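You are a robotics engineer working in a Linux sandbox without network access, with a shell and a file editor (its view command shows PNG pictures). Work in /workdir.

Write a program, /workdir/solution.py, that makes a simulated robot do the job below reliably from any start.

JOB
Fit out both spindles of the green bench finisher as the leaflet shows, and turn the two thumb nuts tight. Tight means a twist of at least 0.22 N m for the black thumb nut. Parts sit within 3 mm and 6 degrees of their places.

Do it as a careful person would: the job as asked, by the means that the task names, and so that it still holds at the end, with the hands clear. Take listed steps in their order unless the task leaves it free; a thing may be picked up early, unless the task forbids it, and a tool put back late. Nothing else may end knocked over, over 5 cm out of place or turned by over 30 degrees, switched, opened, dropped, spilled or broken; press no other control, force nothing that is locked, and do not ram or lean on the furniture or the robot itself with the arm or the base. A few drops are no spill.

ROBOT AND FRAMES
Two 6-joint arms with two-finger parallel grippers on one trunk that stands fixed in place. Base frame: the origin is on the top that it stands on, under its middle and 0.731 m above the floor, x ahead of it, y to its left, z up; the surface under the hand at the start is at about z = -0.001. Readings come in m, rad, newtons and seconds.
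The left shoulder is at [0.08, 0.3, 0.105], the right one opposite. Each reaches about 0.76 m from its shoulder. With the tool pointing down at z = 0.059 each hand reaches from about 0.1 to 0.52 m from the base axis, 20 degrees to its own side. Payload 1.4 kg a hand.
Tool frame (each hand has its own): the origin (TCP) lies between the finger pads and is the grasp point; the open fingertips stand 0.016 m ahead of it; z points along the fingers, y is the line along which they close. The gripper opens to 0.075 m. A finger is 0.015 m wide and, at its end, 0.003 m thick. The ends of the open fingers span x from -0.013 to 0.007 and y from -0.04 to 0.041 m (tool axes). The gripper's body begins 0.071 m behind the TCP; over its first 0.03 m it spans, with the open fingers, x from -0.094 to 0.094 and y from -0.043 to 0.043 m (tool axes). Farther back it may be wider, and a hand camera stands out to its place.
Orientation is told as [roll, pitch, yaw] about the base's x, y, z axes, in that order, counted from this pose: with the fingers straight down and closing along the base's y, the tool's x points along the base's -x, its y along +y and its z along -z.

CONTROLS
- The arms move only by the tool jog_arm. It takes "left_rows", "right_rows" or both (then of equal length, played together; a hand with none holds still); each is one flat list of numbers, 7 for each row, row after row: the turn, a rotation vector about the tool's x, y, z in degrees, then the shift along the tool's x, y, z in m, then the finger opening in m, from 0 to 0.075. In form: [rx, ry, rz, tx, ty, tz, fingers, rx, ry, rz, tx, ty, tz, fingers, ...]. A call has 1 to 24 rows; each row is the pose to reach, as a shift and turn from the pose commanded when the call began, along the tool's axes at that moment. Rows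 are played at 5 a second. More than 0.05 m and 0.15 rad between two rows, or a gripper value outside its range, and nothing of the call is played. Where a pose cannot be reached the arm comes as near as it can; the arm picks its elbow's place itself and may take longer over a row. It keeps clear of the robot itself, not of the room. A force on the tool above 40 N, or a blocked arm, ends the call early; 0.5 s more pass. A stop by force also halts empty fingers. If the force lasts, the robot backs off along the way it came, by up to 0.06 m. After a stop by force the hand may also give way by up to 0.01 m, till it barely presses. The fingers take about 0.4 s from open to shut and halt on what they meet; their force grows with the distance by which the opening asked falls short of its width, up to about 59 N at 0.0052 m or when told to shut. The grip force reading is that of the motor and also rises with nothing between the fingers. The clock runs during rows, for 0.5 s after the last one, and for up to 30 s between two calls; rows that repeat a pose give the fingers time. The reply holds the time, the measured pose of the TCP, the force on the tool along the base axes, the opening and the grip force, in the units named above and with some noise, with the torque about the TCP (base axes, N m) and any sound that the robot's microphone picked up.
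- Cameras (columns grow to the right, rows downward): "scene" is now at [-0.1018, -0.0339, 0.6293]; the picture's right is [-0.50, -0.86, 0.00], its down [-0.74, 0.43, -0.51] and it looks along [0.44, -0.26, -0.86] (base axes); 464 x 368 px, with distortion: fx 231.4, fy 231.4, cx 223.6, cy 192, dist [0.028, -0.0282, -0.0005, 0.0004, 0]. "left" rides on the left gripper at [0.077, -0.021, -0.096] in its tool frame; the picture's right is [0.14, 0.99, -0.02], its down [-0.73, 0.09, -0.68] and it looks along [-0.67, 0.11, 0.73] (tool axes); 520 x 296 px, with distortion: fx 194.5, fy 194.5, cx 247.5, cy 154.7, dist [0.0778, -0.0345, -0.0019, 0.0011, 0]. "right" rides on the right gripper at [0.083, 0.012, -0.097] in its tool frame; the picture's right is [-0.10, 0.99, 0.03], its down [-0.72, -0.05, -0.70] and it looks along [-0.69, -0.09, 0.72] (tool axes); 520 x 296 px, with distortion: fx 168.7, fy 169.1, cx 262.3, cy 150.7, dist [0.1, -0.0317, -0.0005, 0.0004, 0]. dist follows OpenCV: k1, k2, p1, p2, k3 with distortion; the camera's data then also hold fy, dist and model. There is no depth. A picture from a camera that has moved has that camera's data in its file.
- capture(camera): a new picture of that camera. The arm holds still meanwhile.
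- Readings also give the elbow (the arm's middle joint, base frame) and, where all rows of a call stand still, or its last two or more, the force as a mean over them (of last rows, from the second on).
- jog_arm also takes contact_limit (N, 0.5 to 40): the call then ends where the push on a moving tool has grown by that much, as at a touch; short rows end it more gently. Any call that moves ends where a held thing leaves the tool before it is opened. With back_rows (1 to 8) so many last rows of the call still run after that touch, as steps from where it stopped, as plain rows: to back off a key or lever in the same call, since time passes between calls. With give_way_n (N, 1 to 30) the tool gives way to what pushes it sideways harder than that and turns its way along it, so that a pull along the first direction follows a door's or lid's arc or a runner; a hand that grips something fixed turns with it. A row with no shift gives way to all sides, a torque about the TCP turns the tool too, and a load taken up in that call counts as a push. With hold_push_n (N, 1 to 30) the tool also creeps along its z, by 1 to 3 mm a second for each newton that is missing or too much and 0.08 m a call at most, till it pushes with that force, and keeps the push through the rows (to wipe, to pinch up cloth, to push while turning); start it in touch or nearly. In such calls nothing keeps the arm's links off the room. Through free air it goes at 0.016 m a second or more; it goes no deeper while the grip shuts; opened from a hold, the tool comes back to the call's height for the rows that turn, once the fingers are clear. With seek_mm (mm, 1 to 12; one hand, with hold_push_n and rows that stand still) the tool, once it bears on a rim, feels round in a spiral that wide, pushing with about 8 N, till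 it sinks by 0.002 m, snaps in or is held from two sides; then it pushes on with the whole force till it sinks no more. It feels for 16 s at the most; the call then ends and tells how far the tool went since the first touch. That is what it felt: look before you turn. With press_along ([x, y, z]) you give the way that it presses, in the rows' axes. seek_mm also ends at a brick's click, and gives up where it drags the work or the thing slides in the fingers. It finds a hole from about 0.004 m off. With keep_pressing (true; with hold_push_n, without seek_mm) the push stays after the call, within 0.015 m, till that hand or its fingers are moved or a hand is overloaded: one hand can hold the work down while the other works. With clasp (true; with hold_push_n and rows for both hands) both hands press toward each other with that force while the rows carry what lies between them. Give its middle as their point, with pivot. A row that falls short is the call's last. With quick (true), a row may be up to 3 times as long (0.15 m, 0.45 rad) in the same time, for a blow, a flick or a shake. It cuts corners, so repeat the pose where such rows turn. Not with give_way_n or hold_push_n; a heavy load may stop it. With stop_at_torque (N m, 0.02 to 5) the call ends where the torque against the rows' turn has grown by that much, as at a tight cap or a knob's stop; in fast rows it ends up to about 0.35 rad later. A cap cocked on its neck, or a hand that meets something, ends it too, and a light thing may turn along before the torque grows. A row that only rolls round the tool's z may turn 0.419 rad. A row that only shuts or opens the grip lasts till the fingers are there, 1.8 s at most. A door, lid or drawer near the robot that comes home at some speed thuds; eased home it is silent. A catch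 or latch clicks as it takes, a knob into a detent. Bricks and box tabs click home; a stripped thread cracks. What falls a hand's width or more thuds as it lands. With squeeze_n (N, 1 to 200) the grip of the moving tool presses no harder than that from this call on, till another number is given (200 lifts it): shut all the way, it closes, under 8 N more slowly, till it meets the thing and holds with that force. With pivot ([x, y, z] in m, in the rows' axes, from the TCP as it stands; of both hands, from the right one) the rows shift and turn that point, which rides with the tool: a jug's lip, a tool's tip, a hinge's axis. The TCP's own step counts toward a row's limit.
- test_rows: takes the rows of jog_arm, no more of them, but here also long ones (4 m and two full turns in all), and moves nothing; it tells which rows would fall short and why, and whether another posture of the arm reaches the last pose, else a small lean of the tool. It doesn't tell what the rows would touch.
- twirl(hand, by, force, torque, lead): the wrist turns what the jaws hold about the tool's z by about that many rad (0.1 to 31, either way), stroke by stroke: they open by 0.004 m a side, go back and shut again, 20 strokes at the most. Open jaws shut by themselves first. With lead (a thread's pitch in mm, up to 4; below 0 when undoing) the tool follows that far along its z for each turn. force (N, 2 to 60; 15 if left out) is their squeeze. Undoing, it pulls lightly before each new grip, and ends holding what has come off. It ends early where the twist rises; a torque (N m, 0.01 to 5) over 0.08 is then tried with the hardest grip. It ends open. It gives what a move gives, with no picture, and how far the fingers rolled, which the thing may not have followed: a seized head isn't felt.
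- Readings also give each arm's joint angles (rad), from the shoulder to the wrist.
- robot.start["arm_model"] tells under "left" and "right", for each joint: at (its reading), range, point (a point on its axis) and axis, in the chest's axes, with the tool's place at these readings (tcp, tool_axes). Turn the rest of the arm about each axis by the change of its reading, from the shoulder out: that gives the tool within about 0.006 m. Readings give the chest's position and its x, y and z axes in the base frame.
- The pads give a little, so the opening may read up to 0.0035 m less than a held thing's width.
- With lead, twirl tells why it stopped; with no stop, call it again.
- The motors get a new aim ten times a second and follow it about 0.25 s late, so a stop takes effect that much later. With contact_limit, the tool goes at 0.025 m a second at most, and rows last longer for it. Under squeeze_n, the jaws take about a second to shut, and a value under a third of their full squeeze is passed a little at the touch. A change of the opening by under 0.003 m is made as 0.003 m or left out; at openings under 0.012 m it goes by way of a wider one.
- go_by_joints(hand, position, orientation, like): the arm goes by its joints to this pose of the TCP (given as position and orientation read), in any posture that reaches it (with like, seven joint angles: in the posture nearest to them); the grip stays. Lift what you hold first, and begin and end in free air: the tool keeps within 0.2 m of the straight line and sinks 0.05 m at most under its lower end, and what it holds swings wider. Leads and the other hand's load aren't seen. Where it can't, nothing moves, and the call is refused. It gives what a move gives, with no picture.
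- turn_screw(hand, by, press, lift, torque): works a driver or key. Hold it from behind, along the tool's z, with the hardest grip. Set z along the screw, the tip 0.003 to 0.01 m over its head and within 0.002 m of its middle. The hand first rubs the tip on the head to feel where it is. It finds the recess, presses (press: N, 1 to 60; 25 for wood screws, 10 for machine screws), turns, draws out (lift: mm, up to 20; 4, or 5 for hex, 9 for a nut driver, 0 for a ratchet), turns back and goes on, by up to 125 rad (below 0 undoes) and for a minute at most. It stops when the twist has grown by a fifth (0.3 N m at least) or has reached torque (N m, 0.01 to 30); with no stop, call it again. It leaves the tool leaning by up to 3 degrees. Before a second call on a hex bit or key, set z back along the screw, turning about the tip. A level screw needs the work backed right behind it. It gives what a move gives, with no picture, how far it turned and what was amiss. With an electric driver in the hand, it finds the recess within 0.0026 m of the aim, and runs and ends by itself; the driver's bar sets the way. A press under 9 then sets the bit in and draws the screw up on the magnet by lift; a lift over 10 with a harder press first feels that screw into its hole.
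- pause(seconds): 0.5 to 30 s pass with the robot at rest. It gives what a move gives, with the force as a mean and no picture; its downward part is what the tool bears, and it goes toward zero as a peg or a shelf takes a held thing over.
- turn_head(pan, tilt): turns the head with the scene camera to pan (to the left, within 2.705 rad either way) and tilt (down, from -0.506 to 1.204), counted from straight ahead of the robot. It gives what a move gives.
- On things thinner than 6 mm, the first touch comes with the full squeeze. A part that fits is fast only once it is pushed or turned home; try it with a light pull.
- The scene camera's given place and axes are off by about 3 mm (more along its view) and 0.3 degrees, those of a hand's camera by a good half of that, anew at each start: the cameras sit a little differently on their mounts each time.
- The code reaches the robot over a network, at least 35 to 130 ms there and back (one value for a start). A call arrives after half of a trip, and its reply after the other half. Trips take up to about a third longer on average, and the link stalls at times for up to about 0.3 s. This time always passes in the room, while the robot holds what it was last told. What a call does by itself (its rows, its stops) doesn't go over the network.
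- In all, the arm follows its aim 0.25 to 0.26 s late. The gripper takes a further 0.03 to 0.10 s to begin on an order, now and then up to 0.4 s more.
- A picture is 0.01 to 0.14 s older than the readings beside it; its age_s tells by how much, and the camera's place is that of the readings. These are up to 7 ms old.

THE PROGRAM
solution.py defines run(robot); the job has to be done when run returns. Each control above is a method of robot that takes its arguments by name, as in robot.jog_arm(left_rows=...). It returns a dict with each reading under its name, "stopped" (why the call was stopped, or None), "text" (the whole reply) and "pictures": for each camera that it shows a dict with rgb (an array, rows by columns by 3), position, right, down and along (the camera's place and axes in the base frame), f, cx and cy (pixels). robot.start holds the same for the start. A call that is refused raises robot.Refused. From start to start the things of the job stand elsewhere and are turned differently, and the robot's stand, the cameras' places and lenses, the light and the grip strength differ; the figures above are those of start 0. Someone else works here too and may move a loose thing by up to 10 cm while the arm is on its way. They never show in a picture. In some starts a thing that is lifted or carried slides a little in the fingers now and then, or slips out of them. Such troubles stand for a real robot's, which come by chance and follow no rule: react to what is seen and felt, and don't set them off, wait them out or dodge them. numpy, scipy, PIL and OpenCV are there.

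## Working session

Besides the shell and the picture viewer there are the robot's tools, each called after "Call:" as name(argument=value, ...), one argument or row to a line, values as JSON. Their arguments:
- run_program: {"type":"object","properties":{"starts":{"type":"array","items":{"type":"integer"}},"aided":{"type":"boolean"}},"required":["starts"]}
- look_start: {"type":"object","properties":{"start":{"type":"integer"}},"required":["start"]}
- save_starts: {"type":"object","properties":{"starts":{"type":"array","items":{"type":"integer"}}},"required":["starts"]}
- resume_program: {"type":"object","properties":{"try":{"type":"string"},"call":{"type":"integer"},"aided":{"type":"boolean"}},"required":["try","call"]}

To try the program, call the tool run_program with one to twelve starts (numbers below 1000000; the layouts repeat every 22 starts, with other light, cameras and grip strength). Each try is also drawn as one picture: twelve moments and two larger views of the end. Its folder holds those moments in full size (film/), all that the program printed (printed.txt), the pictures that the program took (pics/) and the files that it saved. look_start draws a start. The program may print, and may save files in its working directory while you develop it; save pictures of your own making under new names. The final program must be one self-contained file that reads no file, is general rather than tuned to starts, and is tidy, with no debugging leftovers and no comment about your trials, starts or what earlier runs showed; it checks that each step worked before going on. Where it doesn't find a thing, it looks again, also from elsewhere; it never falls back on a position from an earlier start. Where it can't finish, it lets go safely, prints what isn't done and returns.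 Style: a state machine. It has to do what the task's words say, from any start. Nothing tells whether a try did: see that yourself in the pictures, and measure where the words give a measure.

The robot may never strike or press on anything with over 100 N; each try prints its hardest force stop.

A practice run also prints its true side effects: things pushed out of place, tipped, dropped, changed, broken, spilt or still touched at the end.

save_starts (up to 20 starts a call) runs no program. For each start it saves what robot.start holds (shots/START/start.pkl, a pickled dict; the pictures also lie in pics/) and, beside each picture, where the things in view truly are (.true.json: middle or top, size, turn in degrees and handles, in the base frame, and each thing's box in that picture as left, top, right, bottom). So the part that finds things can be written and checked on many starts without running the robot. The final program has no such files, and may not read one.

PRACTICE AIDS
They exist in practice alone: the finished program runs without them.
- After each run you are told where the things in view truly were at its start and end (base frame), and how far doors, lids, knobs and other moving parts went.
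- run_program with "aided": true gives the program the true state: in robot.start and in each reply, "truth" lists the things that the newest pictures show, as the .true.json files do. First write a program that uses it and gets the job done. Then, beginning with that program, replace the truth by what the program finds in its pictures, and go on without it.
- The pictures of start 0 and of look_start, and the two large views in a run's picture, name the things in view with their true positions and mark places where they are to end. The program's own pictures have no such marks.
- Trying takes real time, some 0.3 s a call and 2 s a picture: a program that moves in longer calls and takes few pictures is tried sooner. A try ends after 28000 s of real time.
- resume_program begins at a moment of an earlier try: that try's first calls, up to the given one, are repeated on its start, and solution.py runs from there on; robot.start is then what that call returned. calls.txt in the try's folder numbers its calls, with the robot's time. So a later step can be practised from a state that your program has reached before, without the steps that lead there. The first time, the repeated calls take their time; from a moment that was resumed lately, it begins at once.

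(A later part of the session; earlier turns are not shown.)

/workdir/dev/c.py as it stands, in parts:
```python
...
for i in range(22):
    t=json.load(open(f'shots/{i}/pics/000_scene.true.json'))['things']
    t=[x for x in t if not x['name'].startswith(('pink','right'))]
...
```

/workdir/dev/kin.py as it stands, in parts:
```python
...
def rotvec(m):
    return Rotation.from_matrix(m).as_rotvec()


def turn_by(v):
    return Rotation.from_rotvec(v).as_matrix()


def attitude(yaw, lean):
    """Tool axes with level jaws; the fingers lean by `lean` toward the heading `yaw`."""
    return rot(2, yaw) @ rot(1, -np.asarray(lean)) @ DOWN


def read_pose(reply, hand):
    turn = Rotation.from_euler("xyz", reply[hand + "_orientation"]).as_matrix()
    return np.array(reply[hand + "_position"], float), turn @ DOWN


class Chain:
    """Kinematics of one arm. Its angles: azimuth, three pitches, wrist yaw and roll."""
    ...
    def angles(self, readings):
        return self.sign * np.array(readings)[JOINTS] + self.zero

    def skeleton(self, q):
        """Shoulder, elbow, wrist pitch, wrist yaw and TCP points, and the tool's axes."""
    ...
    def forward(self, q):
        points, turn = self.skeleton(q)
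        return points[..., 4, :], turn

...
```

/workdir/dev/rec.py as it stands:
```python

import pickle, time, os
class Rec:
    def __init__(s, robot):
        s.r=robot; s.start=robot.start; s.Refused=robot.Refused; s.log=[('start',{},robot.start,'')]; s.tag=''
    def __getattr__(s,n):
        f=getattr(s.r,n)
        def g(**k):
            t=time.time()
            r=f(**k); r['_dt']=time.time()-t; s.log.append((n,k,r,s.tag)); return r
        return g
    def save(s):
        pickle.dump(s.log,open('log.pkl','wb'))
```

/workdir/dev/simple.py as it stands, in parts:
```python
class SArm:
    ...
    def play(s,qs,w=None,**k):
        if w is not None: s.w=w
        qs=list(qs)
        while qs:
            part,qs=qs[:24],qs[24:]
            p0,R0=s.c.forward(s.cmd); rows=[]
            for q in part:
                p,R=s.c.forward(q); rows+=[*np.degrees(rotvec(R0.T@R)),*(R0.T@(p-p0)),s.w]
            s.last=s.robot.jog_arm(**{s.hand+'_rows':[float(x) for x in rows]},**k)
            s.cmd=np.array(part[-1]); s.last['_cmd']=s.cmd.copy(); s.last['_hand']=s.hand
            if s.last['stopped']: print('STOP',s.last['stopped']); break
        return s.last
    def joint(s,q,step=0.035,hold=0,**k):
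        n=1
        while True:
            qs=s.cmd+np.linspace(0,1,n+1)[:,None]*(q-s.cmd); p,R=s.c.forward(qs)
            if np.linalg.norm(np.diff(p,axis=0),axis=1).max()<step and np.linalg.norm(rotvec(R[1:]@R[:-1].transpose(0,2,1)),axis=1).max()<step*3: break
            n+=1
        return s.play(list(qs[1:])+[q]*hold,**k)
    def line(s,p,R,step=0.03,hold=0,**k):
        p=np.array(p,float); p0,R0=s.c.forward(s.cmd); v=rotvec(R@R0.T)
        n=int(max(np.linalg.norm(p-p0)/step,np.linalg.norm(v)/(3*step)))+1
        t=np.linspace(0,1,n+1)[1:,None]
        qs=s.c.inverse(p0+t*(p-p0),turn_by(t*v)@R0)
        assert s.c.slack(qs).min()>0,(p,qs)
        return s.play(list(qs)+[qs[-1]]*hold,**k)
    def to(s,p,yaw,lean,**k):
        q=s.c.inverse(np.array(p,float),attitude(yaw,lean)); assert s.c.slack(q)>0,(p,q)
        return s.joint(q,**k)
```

View /workdir/v/m0.png

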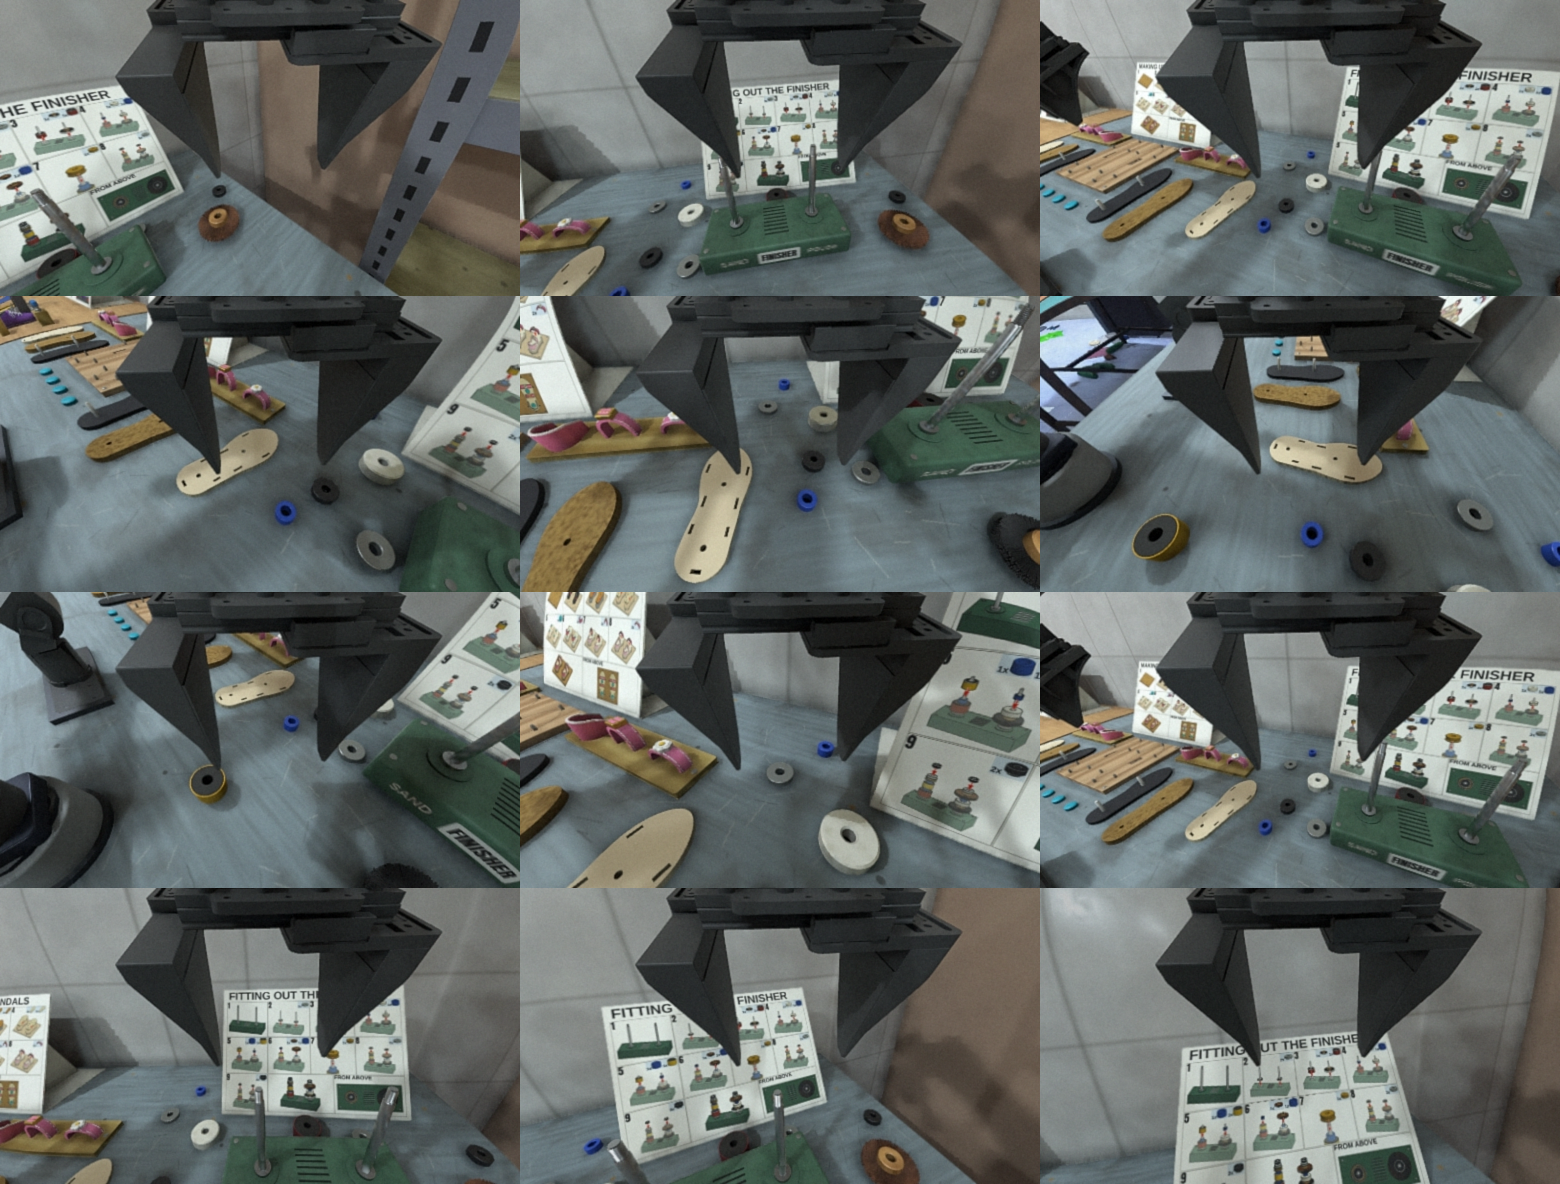

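View /workdir/v/m1.png

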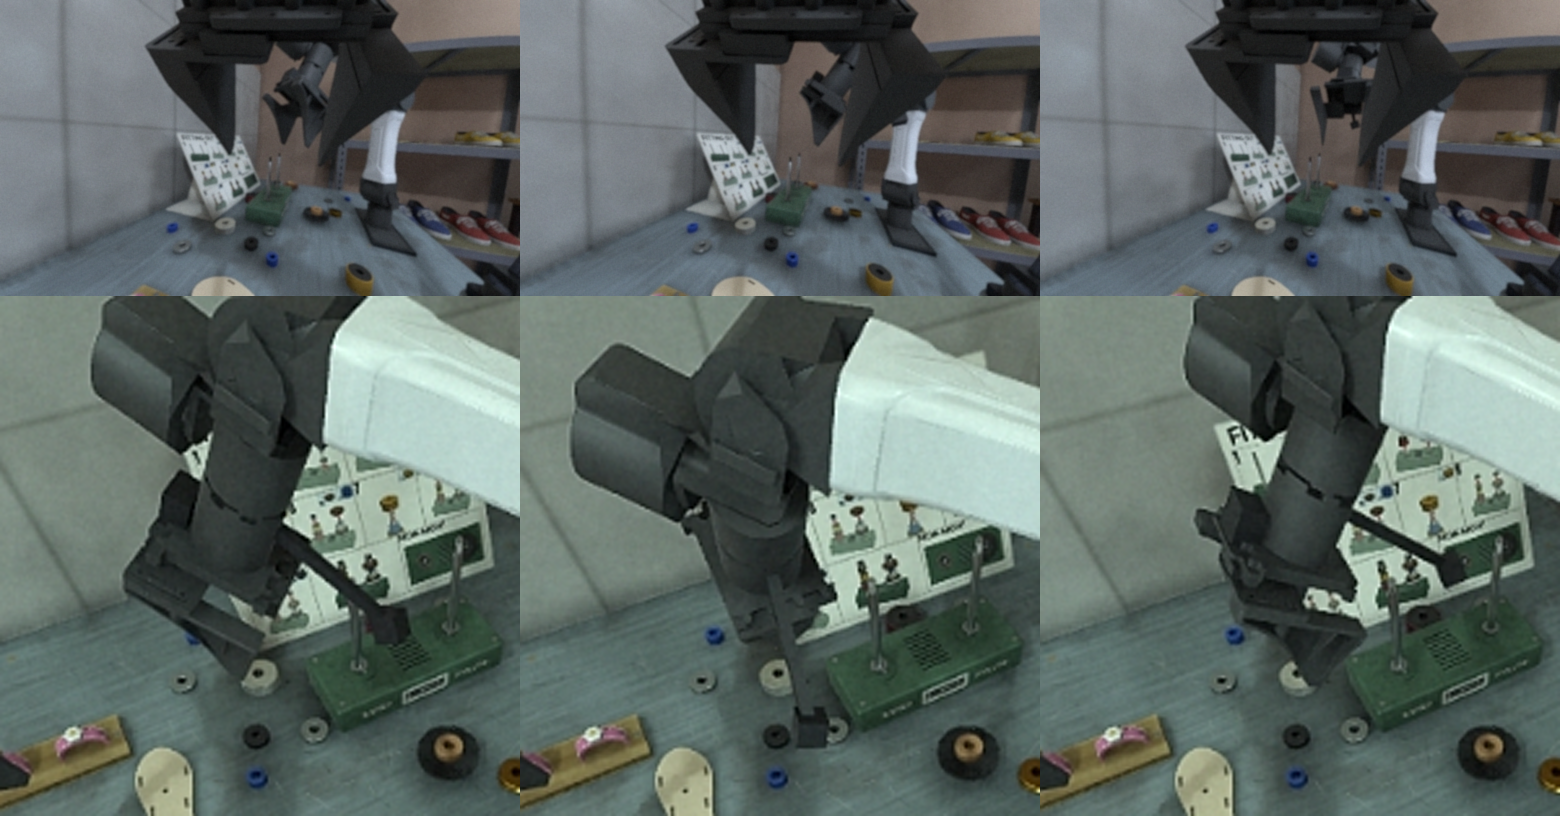

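```bash
cd /workdir; cat > dev/cam.py <<'E'


class View:
    """One picture with its camera's lens and place."""

    def __init__(self, picture):
        self.rgb = np.asarray(picture["rgb"])
        self.focal = np.array([picture["f"], picture.get("fy", picture["f"])])
        self.centre = np.array([picture["cx"], picture["cy"]])
        self.dist = np.array(picture.get("dist", np.zeros(5)), float)
        axes = np.column_stack([picture["right"], picture["down"], picture["along"]])
        self.axes = Rotation.from_matrix(axes).as_matrix()
        self.position = np.array(picture["position"], float)
        self.size = np.array(self.rgb.shape[1::-1])
        corner = np.linalg.norm(np.maximum(self.centre, self.size - self.centre) / self.focal)
        radii = np.linspace(0, 4, 400)
        bent = radii * (1 + self.dist[0] * radii ** 2 + self.dist[1] * radii ** 4 + self.dist[4] * radii ** 6)
        self.widest = radii[np.argmax((bent > 1.05 * corner) | (np.gradient(bent, radii) < 0.3) | (radii > 3.9))]

    def _bend(self, xy):
        k1, k2, p1, p2, k3 = self.dist
        x, y = xy[..., 0], xy[..., 1]
        r2 = x * x + y * y
        gain = 1 + r2 * (k1 + r2 * (k2 + r2 * k3))
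        return np.stack([x * gain + 2 * p1 * x * y + p2 * (r2 + 2 * x * x),
                         y * gain + p1 * (r2 + 2 * y * y) + 2 * p2 * x * y], axis=-1)

    def project(self, points):
        """Pixels of points in the base frame; far outside the picture for points out of sight."""
        local = (np.asarray(points) - self.position) @ self.axes
        xy = local[..., :2] / np.maximum(local[..., 2:], 1e-4)
        hidden = np.sum(xy * xy, axis=-1, keepdims=True) > self.widest ** 2
        return np.where(hidden, -1e4, self._bend(np.where(hidden, 0, xy)) * self.focal + self.centre)

    def bearings(self, pixels):
        """Unit rays through pixels, in the camera's own axes."""
        bent = (np.asarray(pixels, float) - self.centre) / self.focal
        xy = bent.copy()
        for _ in range(25):
            xy = xy + 0.6 * (bent - self._bend(xy))
            xy = xy * np.minimum(1, self.widest / np.maximum(np.linalg.norm(xy, axis=-1, keepdims=True), 1e-9))
        rays = np.concatenate([xy, np.ones_like(xy[..., :1])], axis=-1)
        return rays / np.linalg.norm(rays, axis=-1, keepdims=True)

    def on_level(self, pixels, z):
        rays = self.bearings(pixels) @ self.axes.T
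        return self.position + rays * ((z - self.position[2]) / rays[..., 2:])

    def shows(self, points, border=0):
        pixels = self.project(points)
        return np.all((pixels >= border) & (pixels <= self.size - 1 - border), axis=-1)

    def sample(self, points, image=None):
        """The picture's values at a 2-D grid of points."""
        pixels = self.project(points).astype(np.float32)
        image = self.rgb if image is None else image
        return cv2.remap(image, pixels, None, cv2.INTER_LINEAR, borderMode=cv2.BORDER_REPLICATE)
E
cat > dev/t.py <<'E'
import pickle,sys
exec(open('dev/kin.py').read()+open('dev/cam.py').read())
from scipy.optimize import least_squares
np.set_printoptions(precision=1,suppress=True,linewidth=180)
L=pickle.load(open('runs/004_start11/log.pkl','rb'))
c=Chain(L[0][2],'right')
an=np.linspace(0,2*np.pi,48)
ims=[]
for n,k,r,tag in L:
    if n!='capture' or k['camera']=='left': continue
    if k['camera']=='scene' and tag!='scene': continue
    v=View(r['pictures'][k['camera']])
    T=[t for t in r['truth'] if 'box' in t and not t['name'].startswith(('pink','right'))]
    if tag=='scene': print(T[0])
    P=[np.concatenate([np.c_[t['centre'][0]+t['size'][0]/2*np.cos(an),t['centre'][1]+t['size'][0]/2*np.sin(an),an*0+z] for z in t['foot_top_z']]) for t in T]
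    im=cv2.resize(v.rgb[...,::-1],None,fx=1.5,fy=1.5)
    for t,p in zip(T,P):
        b=t['box'] if not isinstance(t['box'],dict) else t['box'][k['camera']]
        cv2.rectangle(im,(int(b[0]*1.5),int(b[1]*1.5)),(int(b[2]*1.5+1),int(b[3]*1.5+1)),(255,0,255),1)
        u=v.project(p); 
        if u.min()>-100: cv2.polylines(im,[(u*1.5).astype(np.int32)],False,(0,255,0),1)
    if k['camera']=='right': ims.append(im[::-1,::-1])
cv2.imwrite(f'v/m0.png',np.vstack([np.hstack(ims[2+r*2:2+r*2+2]) for r in range(2)]))
E
python3 dev/t.py
```

```text
Traceback (most recent call last):
  File "/workdir/dev/t.py", line 14, in <module>
    if tag=='scene': print(T[0])
                           ~^^^
IndexError: list index out of range
```

View /workdir/v/m0.png

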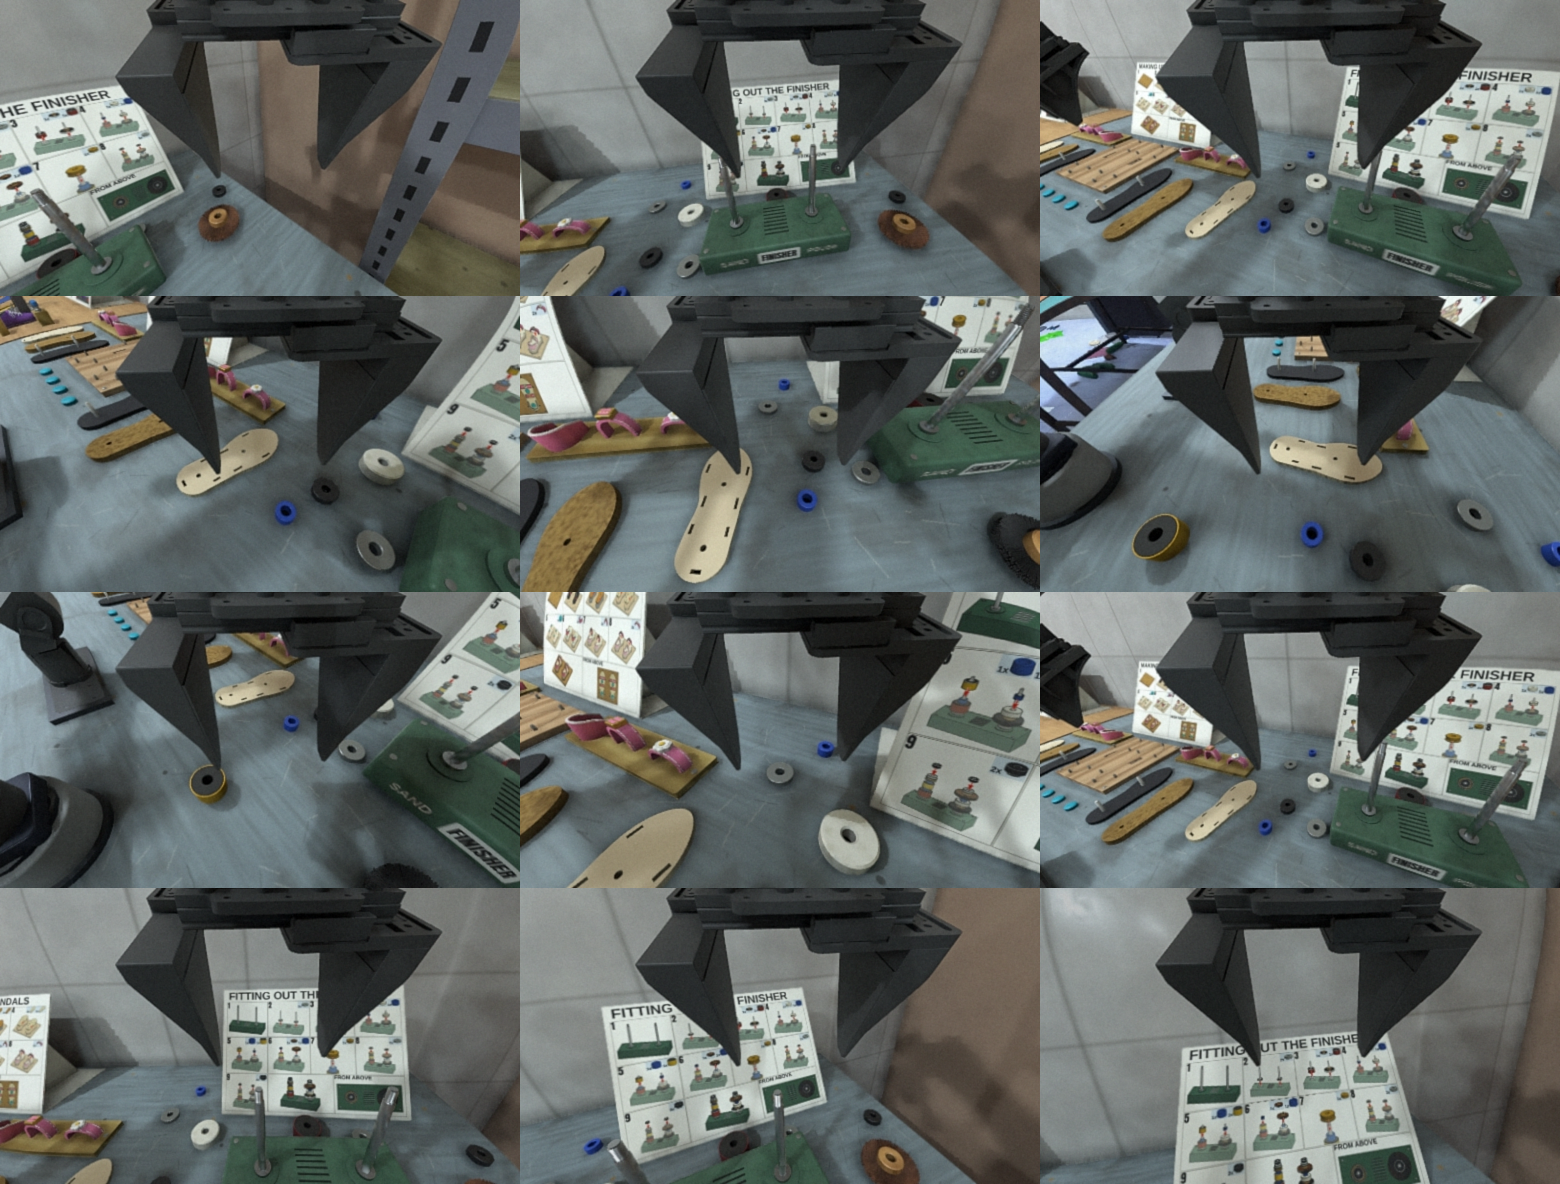

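```bash
cd /workdir; cat > dev/ring0.py <<'E'
def grid(centre, half, step, z):
    n=int(round(half/step)); t=np.arange(-n,n+1)*step
    x,y=np.meshgrid(centre[0]+t,centre[1]+t)
    return np.dstack([x,y,np.full_like(x,z)])
def edge_field(patch,sig=0.8,soft=0.02):
    im=cv2.GaussianBlur(np.log(patch.astype(np.float32)+15),(0,0),sig)
    gx=cv2.Sobel(im,-1,1,0)/8; gy=cv2.Sobel(im,-1,0,1)/8
    a=(gx*gx).mean(2);b=(gy*gy).mean(2);c=(gx*gy).mean(2)
    n=a+b+soft**2
    return (a-b)/n,2*c/n
def ring_score(f,r):
    n=int(r+3);y,x=np.mgrid[-n:n+1,-n:n+1];d=np.hypot(x,y)+1e-9
    w=np.exp(-.5*((d-r)/.7)**2);w/=w.sum()
    return cv2.filter2D(f[0],-1,(w*(x*x-y*y)/d/d).astype(np.float32))+cv2.filter2D(f[1],-1,(w*2*x*y/d/d).astype(np.float32))
def refine(v,c,r,span=0.003):
    img=v.rgb.astype(np.float32); c=np.array(c)
    an=np.linspace(0,2*np.pi,48,endpoint=False);d=np.c_[np.cos(an),np.sin(an),0*an]
    for it in range(3):
        t=np.linspace(-span,span,31)
        s=v.sample(c+d[:,None]*(r+t)[None,:,None],img)
        g=np.linalg.norm(np.gradient(cv2.GaussianBlur(s,(0,0),2,sigmaY=.5),axis=1),axis=2)
        e=t[g.argmax(1)];A=np.c_[d[:,:2],np.ones(48)];w=np.ones(48)
        for _ in range(6):
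            x=np.linalg.lstsq(A*w[:,None],e*w,rcond=None)[0];w=1/np.sqrt(1+((A@x-e)/.0004)**2)
        c[:2]+=x[:2];r+=x[2]
    return c,r,np.mean(w**2)
E
cat > dev/t.py <<'E'
import pickle,sys,json
exec(open('dev/kin.py').read()+open('dev/cam.py').read()+open('dev/ring0.py').read())
from scipy.optimize import least_squares
np.set_printoptions(precision=1,suppress=True,linewidth=180)
for i in range(0,22,3):
    t=json.load(open(f'shots/{i}/pics/000_scene.true.json'))['things']
    print(i,sorted({(x['name'][:3]+x['name'][-3:],round(x['size'][0]*1e3),round(x['size'][2]*1e3)) for x in t if not x['name'].startswith(('pink','right'))}))
L=pickle.load(open('runs/004_start11/log.pkl','rb'))
c=Chain(L[0][2],'right')
ims=[];OBS=[]
for n,k,r,tag in L:
    if n!='capture' or k['camera']!='right': continue
    v=View(r['pictures'][k['camera']])
    T=[t for t in r['truth'] if not t['name'].startswith(('pink','right'))]
    im=v.rgb[...,::-1].copy();obs=[]
    for t in T:
        top=np.r_[t['centre'][:2],t['foot_top_z'][1]]
        if not v.shows(top,12): continue
        R=t['size'][0]/2 if 'brush' not in t['name'] else .0145
        G=grid(top,.07,.001,top[2]);f=edge_field(v.sample(G))
        s=np.minimum(ring_score(f,R*1e3),ring_score(f,6))
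        s[np.linalg.norm(G-top,axis=2)>.05]=-1
        j=np.unravel_index(s.argmax(),s.shape)
        cv2.circle(im,tuple(v.project(top).round().astype(int).tolist()),2,(0,0,255),-1)
        if s[j]>.35:
            cc,rr,qq=refine(v,G[j],.006); 
            obs.append((top,v.project(cc),t['name'],rr)); cv2.circle(im,tuple(v.project(cc).round().astype(int).tolist()),1,(0,255,0),-1)
    ims.append(im[::-1,::-1]);OBS.append((r,obs))
    if len(obs)>=4:
        p,R=read_pose(r,'right');p0,A0=v.position.copy(),v.axes.copy()
        def res(x):
            D=turn_by(x[3:]);v.position=p+x[:3]+D@(p0-p);v.axes=D@A0
            return (v.project([o[0] for o in obs])-[o[1] for o in obs]).ravel()
        o=least_squares(res,np.zeros(6),loss='soft_l1')
        print(len(obs),'q',c.angles(r['right_joint angles']),'dp',o.x[:3]*1e3,'rot',np.degrees(o.x[3:]),'tool',np.degrees(R.T@o.x[3:]),R.T@o.x[:3]*1e3,'res',np.abs(o.fun).max().round(1),np.array([b[3] for b in obs])*2e3)
pickle.dump(OBS,open('dev/obs.pkl','wb'))
E
python3 dev/t.py
```

```text
0 [('blanut', 33, 17), ('blaush', 77, 35), ('blucer', 24, 15), ('braisc', 42, 15), ('broush', 77, 35), ('redrum', 50, 31), ('stenge', 37, 10), ('whimop', 52, 19), ('yelrum', 41, 27)]
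3 [('blanut', 36, 19), ('blaush', 84, 38), ('blucer', 26, 16), ('braisc', 45, 17), ('broush', 84, 38), ('redrum', 55, 34), ('stenge', 40, 11), ('whimop', 57, 21), ('yelrum', 44, 30)]
6 [('blanut', 33, 17), ('blaush', 78, 35), ('blucer', 24, 15), ('braisc', 42, 16), ('broush', 78, 35), ('redrum', 50, 31), ('stenge', 37, 10), ('whimop', 52, 19), ('yelrum', 41, 27)]
9 [('blanut', 31, 17), ('blaush', 74, 33), ('blucer', 23, 14), ('braisc', 40, 15), ('broush', 74, 33), ('redrum', 48, 30), ('stenge', 35, 9), ('whimop', 50, 18), ('yelrum', 39, 26)]
12 [('blanut', 35, 18), ('blaush', 82, 37), ('blucer', 26, 15), ('braisc', 44, 16), ('broush', 82, 37), ('redrum', 53, 33), ('stenge', 39, 10), ('whimop', 55, 21), ('yelrum', 43, 29)]
15 [('blanut', 33, 17), ('blaush', 77, 35), ('blucer', 24, 15), ('braisc', 42, 15), ('broush', 77, 35), ('redrum', 50, 31), ('stenge', 37, 10), ('whimop', 52, 19), ('yelrum', 41, 27)]
18 [('blanut', 34, 18), ('blaush', 79, 36), ('blucer', 25, 15), ('braisc', 43, 16), ('broush', 79, 36), ('redrum', 52, 32), ('stenge', 38, 10), ('whimop', 53, 20), ('yelrum', 42, 28)]
21 [('blanut', 36, 19), ('blaush', 86, 39), ('blucer', 27, 16), ('braisc', 46, 17), ('broush', 86, 39), ('redrum', 56, 34), ('stenge', 41, 11), ('whimop', 58, 21), ('yelrum', 45, 30)]Traceback (most recent call last):
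  File "/workdir/dev/t.py", line 30, in <module>
    p,R=read_pose(r,'right');p0,A0=v.position.copy(),v.axes.copy()
        ~~~~~~~~~^^^^^^^^^^^
  File "<string>", line 34, in read_pose
KeyError: 'right_orientation'
```

```bash
cd /workdir; python3 - <<'E'
s=open('dev/t.py').read()
s=s.replace("    if n!='capture' or","    if 'right_position' in r: last=r\n    else: r={**last,**r}\n    if n!='capture' or").replace("range(0,22,3)","[]")
open('dev/t.py','w').write(s)
E
python3 dev/t.py
```

```text
8 q [-0.  -0.4  1.4  1.7 -0.  -0. ] dp [-7.1  0.7 -2.5] rot [1.3 0.  0.2] tool [-1.2 -0.   0.3] [ 7.5  0.9 -0.7] res 2.3 [12.2 10.1 16.9  9.9 10.5 12.3  9.   8. ]
7 q [ 0.7 -0.2  1.3  1.7  0.1  0.2] dp [-9.7 -5.  -3.6] rot [ 0.   0.3 -0.1] tool [-0.1  0.2  0.2] [11.5  0.4 -0.5] res 2.5 [11.6 12.3 17.3 11.8 12.1 11.9  8.5]
4 q [0.9 0.5 1.  1.6 0.  0. ] dp [-1.9 -4.8 -1.1] rot [-1.6  0.5 -1. ] tool [0.7 1.6 0.9] [ 5.  -1.6  0.7] res 0.2 [12.4 12.8 12.4 10.6]
6 q [0.8 0.5 0.9 1.7 0.  0.8] dp [ 1.  -1.4 -0.7] rot [-1.4  0.7 -0. ] tool [1.4 0.7 0. ] [-0.9 -1.4  0.7] res 0.4 [12.  11.4 12.5 12.  12.1  9.3]
4 q [ 1.   0.6  0.9  1.7  0.  -0.8] dp [-1.1 -6.1 -0.9] rot [-2.6  0.7 -0.7] tool [-1.2  2.4  0.7] [5.8 2.3 0.8] res 0.6 [12.3 12.8 12.3 10.5]
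7 q [ 0.7 -0.2  1.2  1.7  0.1  0.2] dp [-11.   -4.9  -4.7] rot [ 0.1 -0.1 -0.2] tool [ 0.  -0.2  0.1] [12.9  1.1 -0.1] res 2.0 [11.8 13.2 19.6  9.5 11.  11.2  8.9]
5 q [ 0.3 -0.   1.   1.6  0.1  0.1] dp [0.  1.2 2.5] rot [ 0.2  2.5 -0.1] tool [-0.5  2.4  0.4] [-1.3  1.2 -2.1] res 0.1 [11.8  9.3 11.3 12.2 10. ]
4 q [-0.2 -0.   1.   1.6  0.   0.1] dp [-1.5  4.8 -0.8] rot [1.1 1.3 0. ] tool [-0.7  1.5  0.3] [ 2.6  4.4 -0.5] res 0.2 [12.4 11.8 12.8  8.8]
4 q [ 0.8 -0.   1.1  1.5 -0.1 -0.1] dp [-2.6 -1.4 -3.5] rot [-1.7  1.1 -0.2] tool [0.3 2.1 0.1] [4.1 1.1 1.7] res 0.1 [11.6 10.4 12.6 10.2]
5 q [ 0.9 -0.   1.1  1.6  0.5  0.8] dp [ 1.  -3.2 -1. ] rot [-1.1  1.8 -0.1] tool [ 1.   1.8 -0.5] [-0.3 -3.3  1.3] res 0.6 [13.   9.  10.  12.6  9.4]
5 q [ 0.9 -0.   1.1  1.6  0.5  0.8] dp [ 1.1 -2.7 -0.1] rot [-1.2  1.9 -0.1] tool [ 1.   1.9 -0.5] [-0.9 -2.7  0.6] res 0.3 [12.2 11.3 11.  12.8  7.5]
```

```bash
cd /workdir; python3 - <<'E'
s=open('dev/rec.py').read()
s=s.replace("r['_dt']=time.time()-t; s.log.append((n,k,r,s.tag)); return r","""r['_dt']=time.time()-t
            if 'right_position' in r: s.last=r; s.log.append((n,k,r,s.tag))
            else: s.log.append((n,k,{**{a:b for a,b in s.last.items() if a[0]!='_'},**r},s.tag))
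            return r""").replace("s.tag=''\n","s.tag=''; s.last=robot.start\n")
open('dev/rec.py','w').write(s)
E
cat > dev/e2.py <<'E'

def run(robot):
    robot=Rec(robot)
    try: main(robot)
    finally: robot.save()
def main(robot):
    a=SArm(robot,'right'); c=a.c
    robot.tag='go'
    a.line([0.19,-0.58,0.25],attitude(-1.0,0.4))
    # how near to the stops does the robot's own solver go
    q=a.cmd.copy()
    for m in [0.06,0.04,0.02,0.01,0.003]:
        q[3]=c.high[3]-m; p0,R0=c.forward(a.cmd); p,R=c.forward(q)
        print(m,robot.test_rows(right_rows=[float(x) for x in [*np.degrees(rotvec(R0.T@R)),*(R0.T@(p-p0)),.075]])['text'][:300])
    for n,(p,yaw,lean) in enumerate([([.28,-.45,.25],-.5,.45),([.3,-.05,.22],.8,.35),([.3,-.05,.07],.8,.35),([.2,-.15,.08],.8,0),([.45,.0,.1],.65,.35)]):
        robot.tag='go'; a.to(p,yaw,lean); q0=a.cmd.copy()
        robot.tag=f'lag{n}'
        for s in ([1,1,1,1,1,1],[-1,-1,-1,-1,-1,-1],[1,1,-1,1,-1,1],[-1,-1,1,-1,1,-1]):
            s=np.array(s)
            a.play([q0-s*d for d in (.07,.07,.045,.02,0)])
            a.play([q0])
        if n==1:
            robot.tag='rep'
            s=np.array([1,1,1,-1,1,1])
            for d0 in [0,0,0,.002,.004,.006,.008,.010,.012]:
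                a.play([q0-s*(d-d0) for d in (.07,.07,.045,.02,0)])
            robot.tag='rep2'
            for d0 in [0,0,0,.002,.004,.006,.008,.010,.012]:
                a.play([q0-s*(d-d0) for d in (.08,.08,0)])
            robot.tag='creep'
            for d0 in np.arange(.014,.05,.002):
                a.play([q0+s*d0])
    robot.tag='go'; a.to([.3,-.1,.26],.6,.45)
    robot.turn_head(pan=-0.3,tilt=0.3)
    robot.tag='hull'
    for w in [.075,.03]:
      for q5,q4 in [(0,1.2),(1.2,1.2)]:
        for q6 in np.linspace(-2,2,7)*(1 if q5==0 else -1):
            a.joint(np.array([.9,0.0,.35,q4,q5,q6]),w=w,hold=1)
            robot.capture(camera='scene')
E
cat dev/kin.py dev/rec.py dev/simple.py dev/e2.py > solution.py; cat > dev/t.py <<'E'
import pickle
exec(open('dev/kin.py').read())
c=Chain(pickle.load(open('shots/11/start.pkl','rb')),'right')
np.set_printoptions(precision=3,suppress=True,linewidth=180)
for q5 in [0,1.2,-1.2]: print(c.skeleton(np.array([.9,0.0,.35,1.2,q5,0]))[0])
E
python3 dev/t.py
```

```text
[[ 0.073 -0.284  0.105]
 [ 0.073 -0.284  0.369]
 [ 0.126 -0.217  0.606]
 [ 0.172 -0.159  0.607]
 [ 0.276 -0.028  0.567]]
[[ 0.073 -0.284  0.105]
 [ 0.073 -0.284  0.369]
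 [ 0.126 -0.217  0.606]
 [ 0.172 -0.159  0.607]
 [ 0.332 -0.207  0.565]]
[[ 0.073 -0.284  0.105]
 [ 0.073 -0.284  0.369]
 [ 0.126 -0.217  0.606]
 [ 0.172 -0.159  0.607]
 [ 0.089 -0.014  0.565]]
```

```bash
cd /workdir; python3 - <<'E'
s=open('dev/e2.py').read()
s=s.replace("[(0,1.2),(1.2,1.2)]","[(-.35,1.2)]").replace("np.linspace(-2,2,7)*(1 if q5==0 else -1)","np.linspace(-1.9635,1.9635,11)*(1 if w>.05 else -1)").replace("tilt=0.3","tilt=0.1")
open('dev/e2.py','w').write(s)
E
cat dev/kin.py dev/rec.py dev/simple.py dev/e2.py > solution.py
```

```text
(no output)
```

Call:
run_program(
  starts=[11],
  aided=true,
)

```text
start 11: the program crashed; ended at 5 s after 8 calls; force stops 0; side effects: none; picture: runs/005_start11/film.png
truly, at the start (base frame, m): steel flange middle [0.351, -0.124, -0.005], turned -136.0 degrees; red sanding drum middle [0.477, -0.285, 0.006], turned 145.0 degrees; blue spacer middle [0.584, -0.031, -0.002], turned 143.0 degrees; yellow sanding drum middle [0.159, -0.05, 0.004], turned 70.0 degrees; blue spacer middle [0.115, -0.497, -0.002], turned 122.0 degrees; brass burnishing disc middle [0.176, -0.323, -0.002], turned 161.0 degrees; steel flange middle [0.192, -0.437, -0.005], turned 1.0 degrees; steel flange middle [0.509, 0.008, -0.005], turned -1.0 degrees; black round brush middle [0.237, -0.261, 0.008], turned 21.0 degrees; white felt mop middle [0.465, -0.09, 0.0], turned 49.0 degrees; blue spacer middle [0.315, -0.033, -0.002], turned 87.0 degrees; brown round brush middle [0.368, -0.514, 0.008], turned 151.0 degrees; black thumb nut middle [0.372, -0.053, -0.001], turned -2.0 degrees; black thumb nut middle [0.45, -0.562, -0.001], turned 45.0 degrees; pink heel cup middle [0.439, 0.315, 0.015], turned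 3.0 degrees; pink buckle strap middle [0.448, 0.235, 0.02], turned 3.0 degrees
truly, at the end (base frame, m): steel flange middle [0.351, -0.124, -0.005], turned -136.0 degrees; red sanding drum middle [0.477, -0.285, 0.006], turned 145.0 degrees; blue spacer middle [0.584, -0.031, -0.002], turned 143.0 degrees; yellow sanding drum middle [0.159, -0.05, 0.004], turned 70.0 degrees; blue spacer middle [0.115, -0.497, -0.002], turned 122.0 degrees; brass burnishing disc middle [0.176, -0.323, -0.002], turned 161.0 degrees; steel flange middle [0.192, -0.437, -0.005], turned 1.0 degrees; steel flange middle [0.509, 0.008, -0.005], turned -1.0 degrees; black round brush middle [0.237, -0.261, 0.008], turned 21.0 degrees; white felt mop middle [0.465, -0.09, 0.0], turned 49.0 degrees; blue spacer middle [0.315, -0.033, -0.002], turned 87.0 degrees; brown round brush middle [0.368, -0.514, 0.008], turned 151.0 degrees; steel flange middle [0.476, -0.388, -0.005], turned -154.0 degrees; black thumb nut middle [0.372, -0.053, -0.001], turned -2.0 degrees; black thumb nut middle [0.45, -0.562, -0.001], turned 45.0 degrees; pink heel cup middle [0.439, 0.315, 0.015], turned 3.0 degrees
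0.06 every row is in reach
0.04 every row is in reach
0.02 every row is in reach
0.01 every row is in reach
0.003 every row is in reach
Traceback (most recent call last):
  File "solution.py", line 166, in run
    try: main(robot)
         ~~~~^^^^^^^
  File "solution.py", line 182, in main
    a.play([q0-s*d for d in (.07,.07,.045,.02,0)])
    ~~~~~~^^^^^^^^^^^^^^^^^^^^^^^^^^^^^^^^^^^^^^^^
  File "solution.py", line 142, in play
    s.last=s.robot.jog_arm(**{s.hand+'_rows':[float(x) for x in rows]},**k)
           ~~~~~~~~~~~~~~~^^^^^^^^^^^^^^^^^^^^^^^^^^^^^^^^^^^^^^^^^^^^^^^^^
  File "solution.py", line 115, in g
    r=f(**k); r['_dt']=time.time()-t
Refused: row 1 steps farther than a row can; nothing moved
```

```bash
cd /workdir; python3 - <<'E'
s=open('dev/simple.py').read()
s=s.replace("        qs=list(qs)\n","""        out=[];prev=s.cmd
        for q in qs:
            (p0,R0),(p,R)=s.c.forward(prev),s.c.forward(q)
            n=int(max(np.linalg.norm(p-p0)/.046,np.linalg.norm(rotvec(R0.T@R))/.14))+1
            out+=[prev+(q-prev)*(i+1)/n for i in range(n)];prev=q
        qs=out
""")
open('dev/simple.py','w').write(s)
E
cat dev/kin.py dev/rec.py dev/simple.py dev/e2.py > solution.py
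```

```text
(no output)
```

Call:
run_program(
  starts=[11],
  aided=true,
)

```text
start 11: the program ran to its end; ended at 158 s after 134 calls; force stops 0; side effects: none; picture: runs/006_start11/film.png
truly, at the start (base frame, m): steel flange middle [0.351, -0.124, -0.005], turned -136.0 degrees; red sanding drum middle [0.477, -0.285, 0.006], turned 145.0 degrees; blue spacer middle [0.584, -0.031, -0.002], turned 143.0 degrees; yellow sanding drum middle [0.159, -0.05, 0.004], turned 70.0 degrees; blue spacer middle [0.115, -0.497, -0.002], turned 122.0 degrees; brass burnishing disc middle [0.176, -0.323, -0.002], turned 161.0 degrees; steel flange middle [0.192, -0.437, -0.005], turned 1.0 degrees; steel flange middle [0.509, 0.008, -0.005], turned -1.0 degrees; black round brush middle [0.237, -0.261, 0.008], turned 21.0 degrees; white felt mop middle [0.465, -0.09, 0.0], turned 49.0 degrees; blue spacer middle [0.315, -0.033, -0.002], turned 87.0 degrees; brown round brush middle [0.368, -0.514, 0.008], turned 151.0 degrees; black thumb nut middle [0.372, -0.053, -0.001], turned -2.0 degrees; black thumb nut middle [0.45, -0.562, -0.001], turned 45.0 degrees; pink heel cup middle [0.439, 0.315, 0.015], turned 3.0 degrees; pink buckle strap middle [0.448, 0.235, 0.02], turned 3.0 degrees
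truly, at the end (base frame, m): blue spacer middle [0.584, -0.031, -0.002], turned 143.0 degrees; steel flange middle [0.509, 0.008, -0.005], turned -1.0 degrees; white felt mop middle [0.465, -0.09, 0.0], turned 49.0 degrees; pink heel cup middle [0.439, 0.315, 0.015], turned 3.0 degrees; pink buckle strap middle [0.448, 0.235, 0.02], turned 3.0 degrees; right black outsole middle [0.284, 0.319, 0.009], turned 3.0 degrees; pink flower strap middle [0.452, 0.148, 0.015], turned 3.0 degrees; right cork midsole middle [0.272, 0.225, -0.003], turned -3.0 degrees; right cream footbed middle [0.329, 0.076, -0.005], turned -9.0 degrees; sandal leaflet middle [0.584, 0.517, 0.116], turned -87.0 degrees; left black outsole middle [0.267, 0.687, 0.009], turned 3.0 degrees
0.06 every row is in reach
0.04 every row is in reach
0.02 every row is in reach
0.01 every row is in reach
0.003 every row is in reach
```

```bash
cd /workdir; cat > dev/t.py <<'E'
import pickle,sys; sys.path.insert(0,'dev')
from kin import *
np.set_printoptions(precision=0,suppress=True,linewidth=180)
L=pickle.load(open('runs/006_start11/log.pkl','rb'))
c=Chain(L[0][2],'right');h='right';pt=None
for n,k,r,tag in L:
    if '_cmd' not in r or tag in('go','hull'): continue
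    q=c.angles(r[h+'_joint angles'])
    if tag!=pt: print(tag,r['_cmd'].round(2).tolist());i=0
    pt=tag;i+=1
    s=' '.join(f'{x:4.0f}' for x in (q-r['_cmd'])*1e3)
    if tag.startswith('lag'): print(s,r[h+'_ft_force'],end=' | ' if i%2 else '\n')
    else: print(s,np.round((np.array(r[h+'_position'])-c.forward(r['_cmd'])[0])*1e3,1).tolist(),end=' | ' if i%2 else '\n')
H=[r['pictures']['scene']['rgb'][120:260,130:330,::-1] for n,k,r,tag in L if n=='capture']
H=[cv2.resize(x,None,fx=2,fy=2,interpolation=cv2.INTER_CUBIC) for x in H[:11]+H[16:17]]
cv2.imwrite(f'v/m0.png',np.vstack([np.hstack(H[r*4:r*4+4]) for r in range(3)]))
E
python3 dev/t.py
```

```text
lag0 [-0.61, -0.15, 1.23, 1.62, -0.05, -0.1]
  -8  -20   -3  -32  -21  -18 [-0.8, -1.4, 1.5] |   -4  -15   -3  -25  -12  -12 [-0.9, -1.7, -0.3]
   5   17   23   23   19   17 [0.3, 1.1, -1.9] |    5   17   23   20   17   14 [-0.7, 1.3, -3.5]
  -8  -25   41  -38   19  -19 [-2.7, 0.6, -4.7] |   -6  -25   41  -36   17  -14 [-4.5, 1.8, -5.6]
  10    5   -1   25  -18   21 [3.9, -1.2, 5.4] |    8    5    1   18  -14   17 [3.8, -1.1, 4.5]
lag1 [0.81, 0.2, 0.97, 1.62, 0.0, 0.01]
  -5   -9  -20  -23  -18  -20 [0.7, -0.8, 2.5] |   -5   -9  -20  -20  -13  -15 [0.3, -1.1, 1.7]
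   9   22   20   27   22   18 [0.1, 1.4, -1.9] |    9   22   20   22   20   15 [-1.0, 0.3, -3.0]
   4  -25   34  -34   22  -11 [-4.1, -4.2, -5.2] |    4  -25   34  -30   20   -8 [-3.3, -5.5, -5.1]
  11   24  -17   32  -16   25 [3.4, 5.0, 4.2] |   11   24  -17   32  -14   20 [4.1, 5.0, 4.8]
rep [0.81, 0.2, 0.97, 1.62, 0.0, 0.01]
  -3  -19  -13   31  -20  -18 [-6.5, -4.8, 8.8] |   -5  -18  -20   32  -23  -20 [-5.3, -4.4, 10.0]
 -10  -14  -18   27  -21  -18 [-3.1, -4.8, 8.6] |    5  -21   -5   22  -15  -13 [-7.5, -2.9, 7.4]
  -2  -25    7   16  -18  -17 [-6.3, -4.5, 5.7] |   -2  -38   14   16  -19  -17 [-8.0, -6.2, 7.8]
  -9  -22   -4   21  -22  -19 [-4.5, -5.2, 7.6] |   -4  -21   -8   23  -19  -19 [-5.3, -4.2, 8.0]
  -3  -31   15   11  -16  -16 [-6.4, -5.5, 5.6] | rep2 [0.81, 0.2, 0.97, 1.62, 0.0, 0.01]
   2  -19   -3   29  -21  -18 [-8.8, -4.4, 6.1] |    2  -11  -11   25  -21  -18 [-6.3, -1.9, 5.9]
   2   -6  -18   29  -23  -16 [-6.1, -1.0, 6.1] |    7  -16   -3   22  -11   -8 [-8.0, -2.3, 5.4]
  -0  -20   -2   26  -22  -19 [-7.6, -4.0, 5.9] |   -2  -17  -16   33  -22  -17 [-6.5, -4.1, 8.5]
  -6  -27    7   27  -21  -23 [-7.2, -7.3, 6.5] |   -1  -16   -8   27  -19  -19 [-6.5, -4.0, 6.3]
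  -1  -19   -6   27  -23  -20 [-6.9, -3.9, 6.7] | creep [0.82, 0.21, 0.99, 1.6, 0.02, 0.02]
  -3  -21   -6   19  -18  -15 [-4.8, -3.7, 7.8] |   -5  -23   -1   17  -20  -13 [-4.9, -3.9, 7.5]
  -5  -22   -2   16  -18  -12 [-4.5, -4.1, 7.5] |   -6  -22   -4   18  -19  -12 [-4.4, -4.2, 7.8]
  -8  -24   -6   18  -21  -14 [-4.2, -4.2, 8.9] |   -6  -21   -8   18  -19  -16 [-3.9, -3.9, 8.6]
  -5  -23   -8   20  -21  -16 [-4.6, -3.9, 9.2] |   -3  -23   -6   22  -18  -11 [-5.2, -4.1, 8.7]
  -5  -25   -5   21  -18  -12 [-5.2, -4.5, 8.6] |   -7  -27   -2   17  -20  -14 [-4.7, -4.6, 8.9]
  -2  -29   -2   16  -14  -16 [-5.1, -4.6, 9.3] |   -2  -28   -2   16  -12  -18 [-4.4, -4.3, 9.6]
  -4  -21   -4   16  -14  -16 [-3.7, -3.9, 7.6] |   -5  -21   -6   18  -16  -15 [-3.9, -4.1, 8.4]
  -7  -23   -8   19  -18  -17 [-3.6, -4.1, 9.5] |   -7  -22  -10   19  -15  -13 [-3.0, -4.1, 9.3]
  -4  -20  -12   21  -15  -14 [-3.3, -3.3, 9.5] |   -6  -22  -12   21  -17  -16 [-4.0, -3.8, 9.7]
lag2 [0.81, 0.15, 1.64, 1.0, 0.0, 0.01]
  -1  -18  -20  -18  -20  -18 [0.0, -1.0, 1.5] |   -1  -20  -20  -16  -14  -16 [1.4, 0.3, 1.8]
   6   29   17   29   20   22 [-0.9, 1.1, -3.2] |    6   29   17   27   15   18 [-1.0, 0.2, -3.7]
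  -7  -16   24  -30   22  -22 [-4.0, -5.3, -3.0] |   -7  -15   22  -25   17  -20 [-4.1, -4.8, -1.9]
   4   19   -4   25  -21   13 [4.1, 5.1, 0.9] |    4   19   -4   20  -14   10 [3.5, 3.9, 1.5]
lag3 [0.82, -0.07, 1.83, 1.38, 0.0, 0.02]
  -4  -19   -9  -25  -21  -19 [0.0, -0.1, 1.8] |   -4  -19   -9  -24  -18  -15 [0.6, -1.0, 1.7]
   7   23   17   23   19   18 [0.2, 1.6, -2.3] |    7   16   17   20   19   14 [-0.1, 1.4, -1.4]
   0  -16   24  -31   19  -14 [-3.3, -2.8, -2.3] |    0  -16   24  -27   19  -10 [-2.5, -4.3, -2.5]
  10   23  -16   25  -21   23 [2.6, 4.7, 0.9] |   10   21  -16   22  -18   18 [2.5, 3.7, 1.6]
lag4 [0.66, 0.76, 0.63, 1.4, 0.0, 0.01]
  -5  -25  -12  -28  -20  -20 [-4.1, -2.8, -1.3] |   -3  -18  -13  -17  -14  -16 [-0.4, -1.6, 0.9]
   4   38   15   30   19   18 [0.2, 1.7, -2.7] |    4   38   15   28   14   15 [0.4, 1.1, -1.7]
   0  -28   25  -33   22  -16 [-7.6, -6.9, -3.5] |    0  -27   25  -29   20  -13 [-8.1, -6.3, -2.9]
   4   33   -8   23  -16   18 [8.9, 8.2, 3.5] |    4   33   -8   20  -14   13 [9.1, 7.6, 2.6]
```

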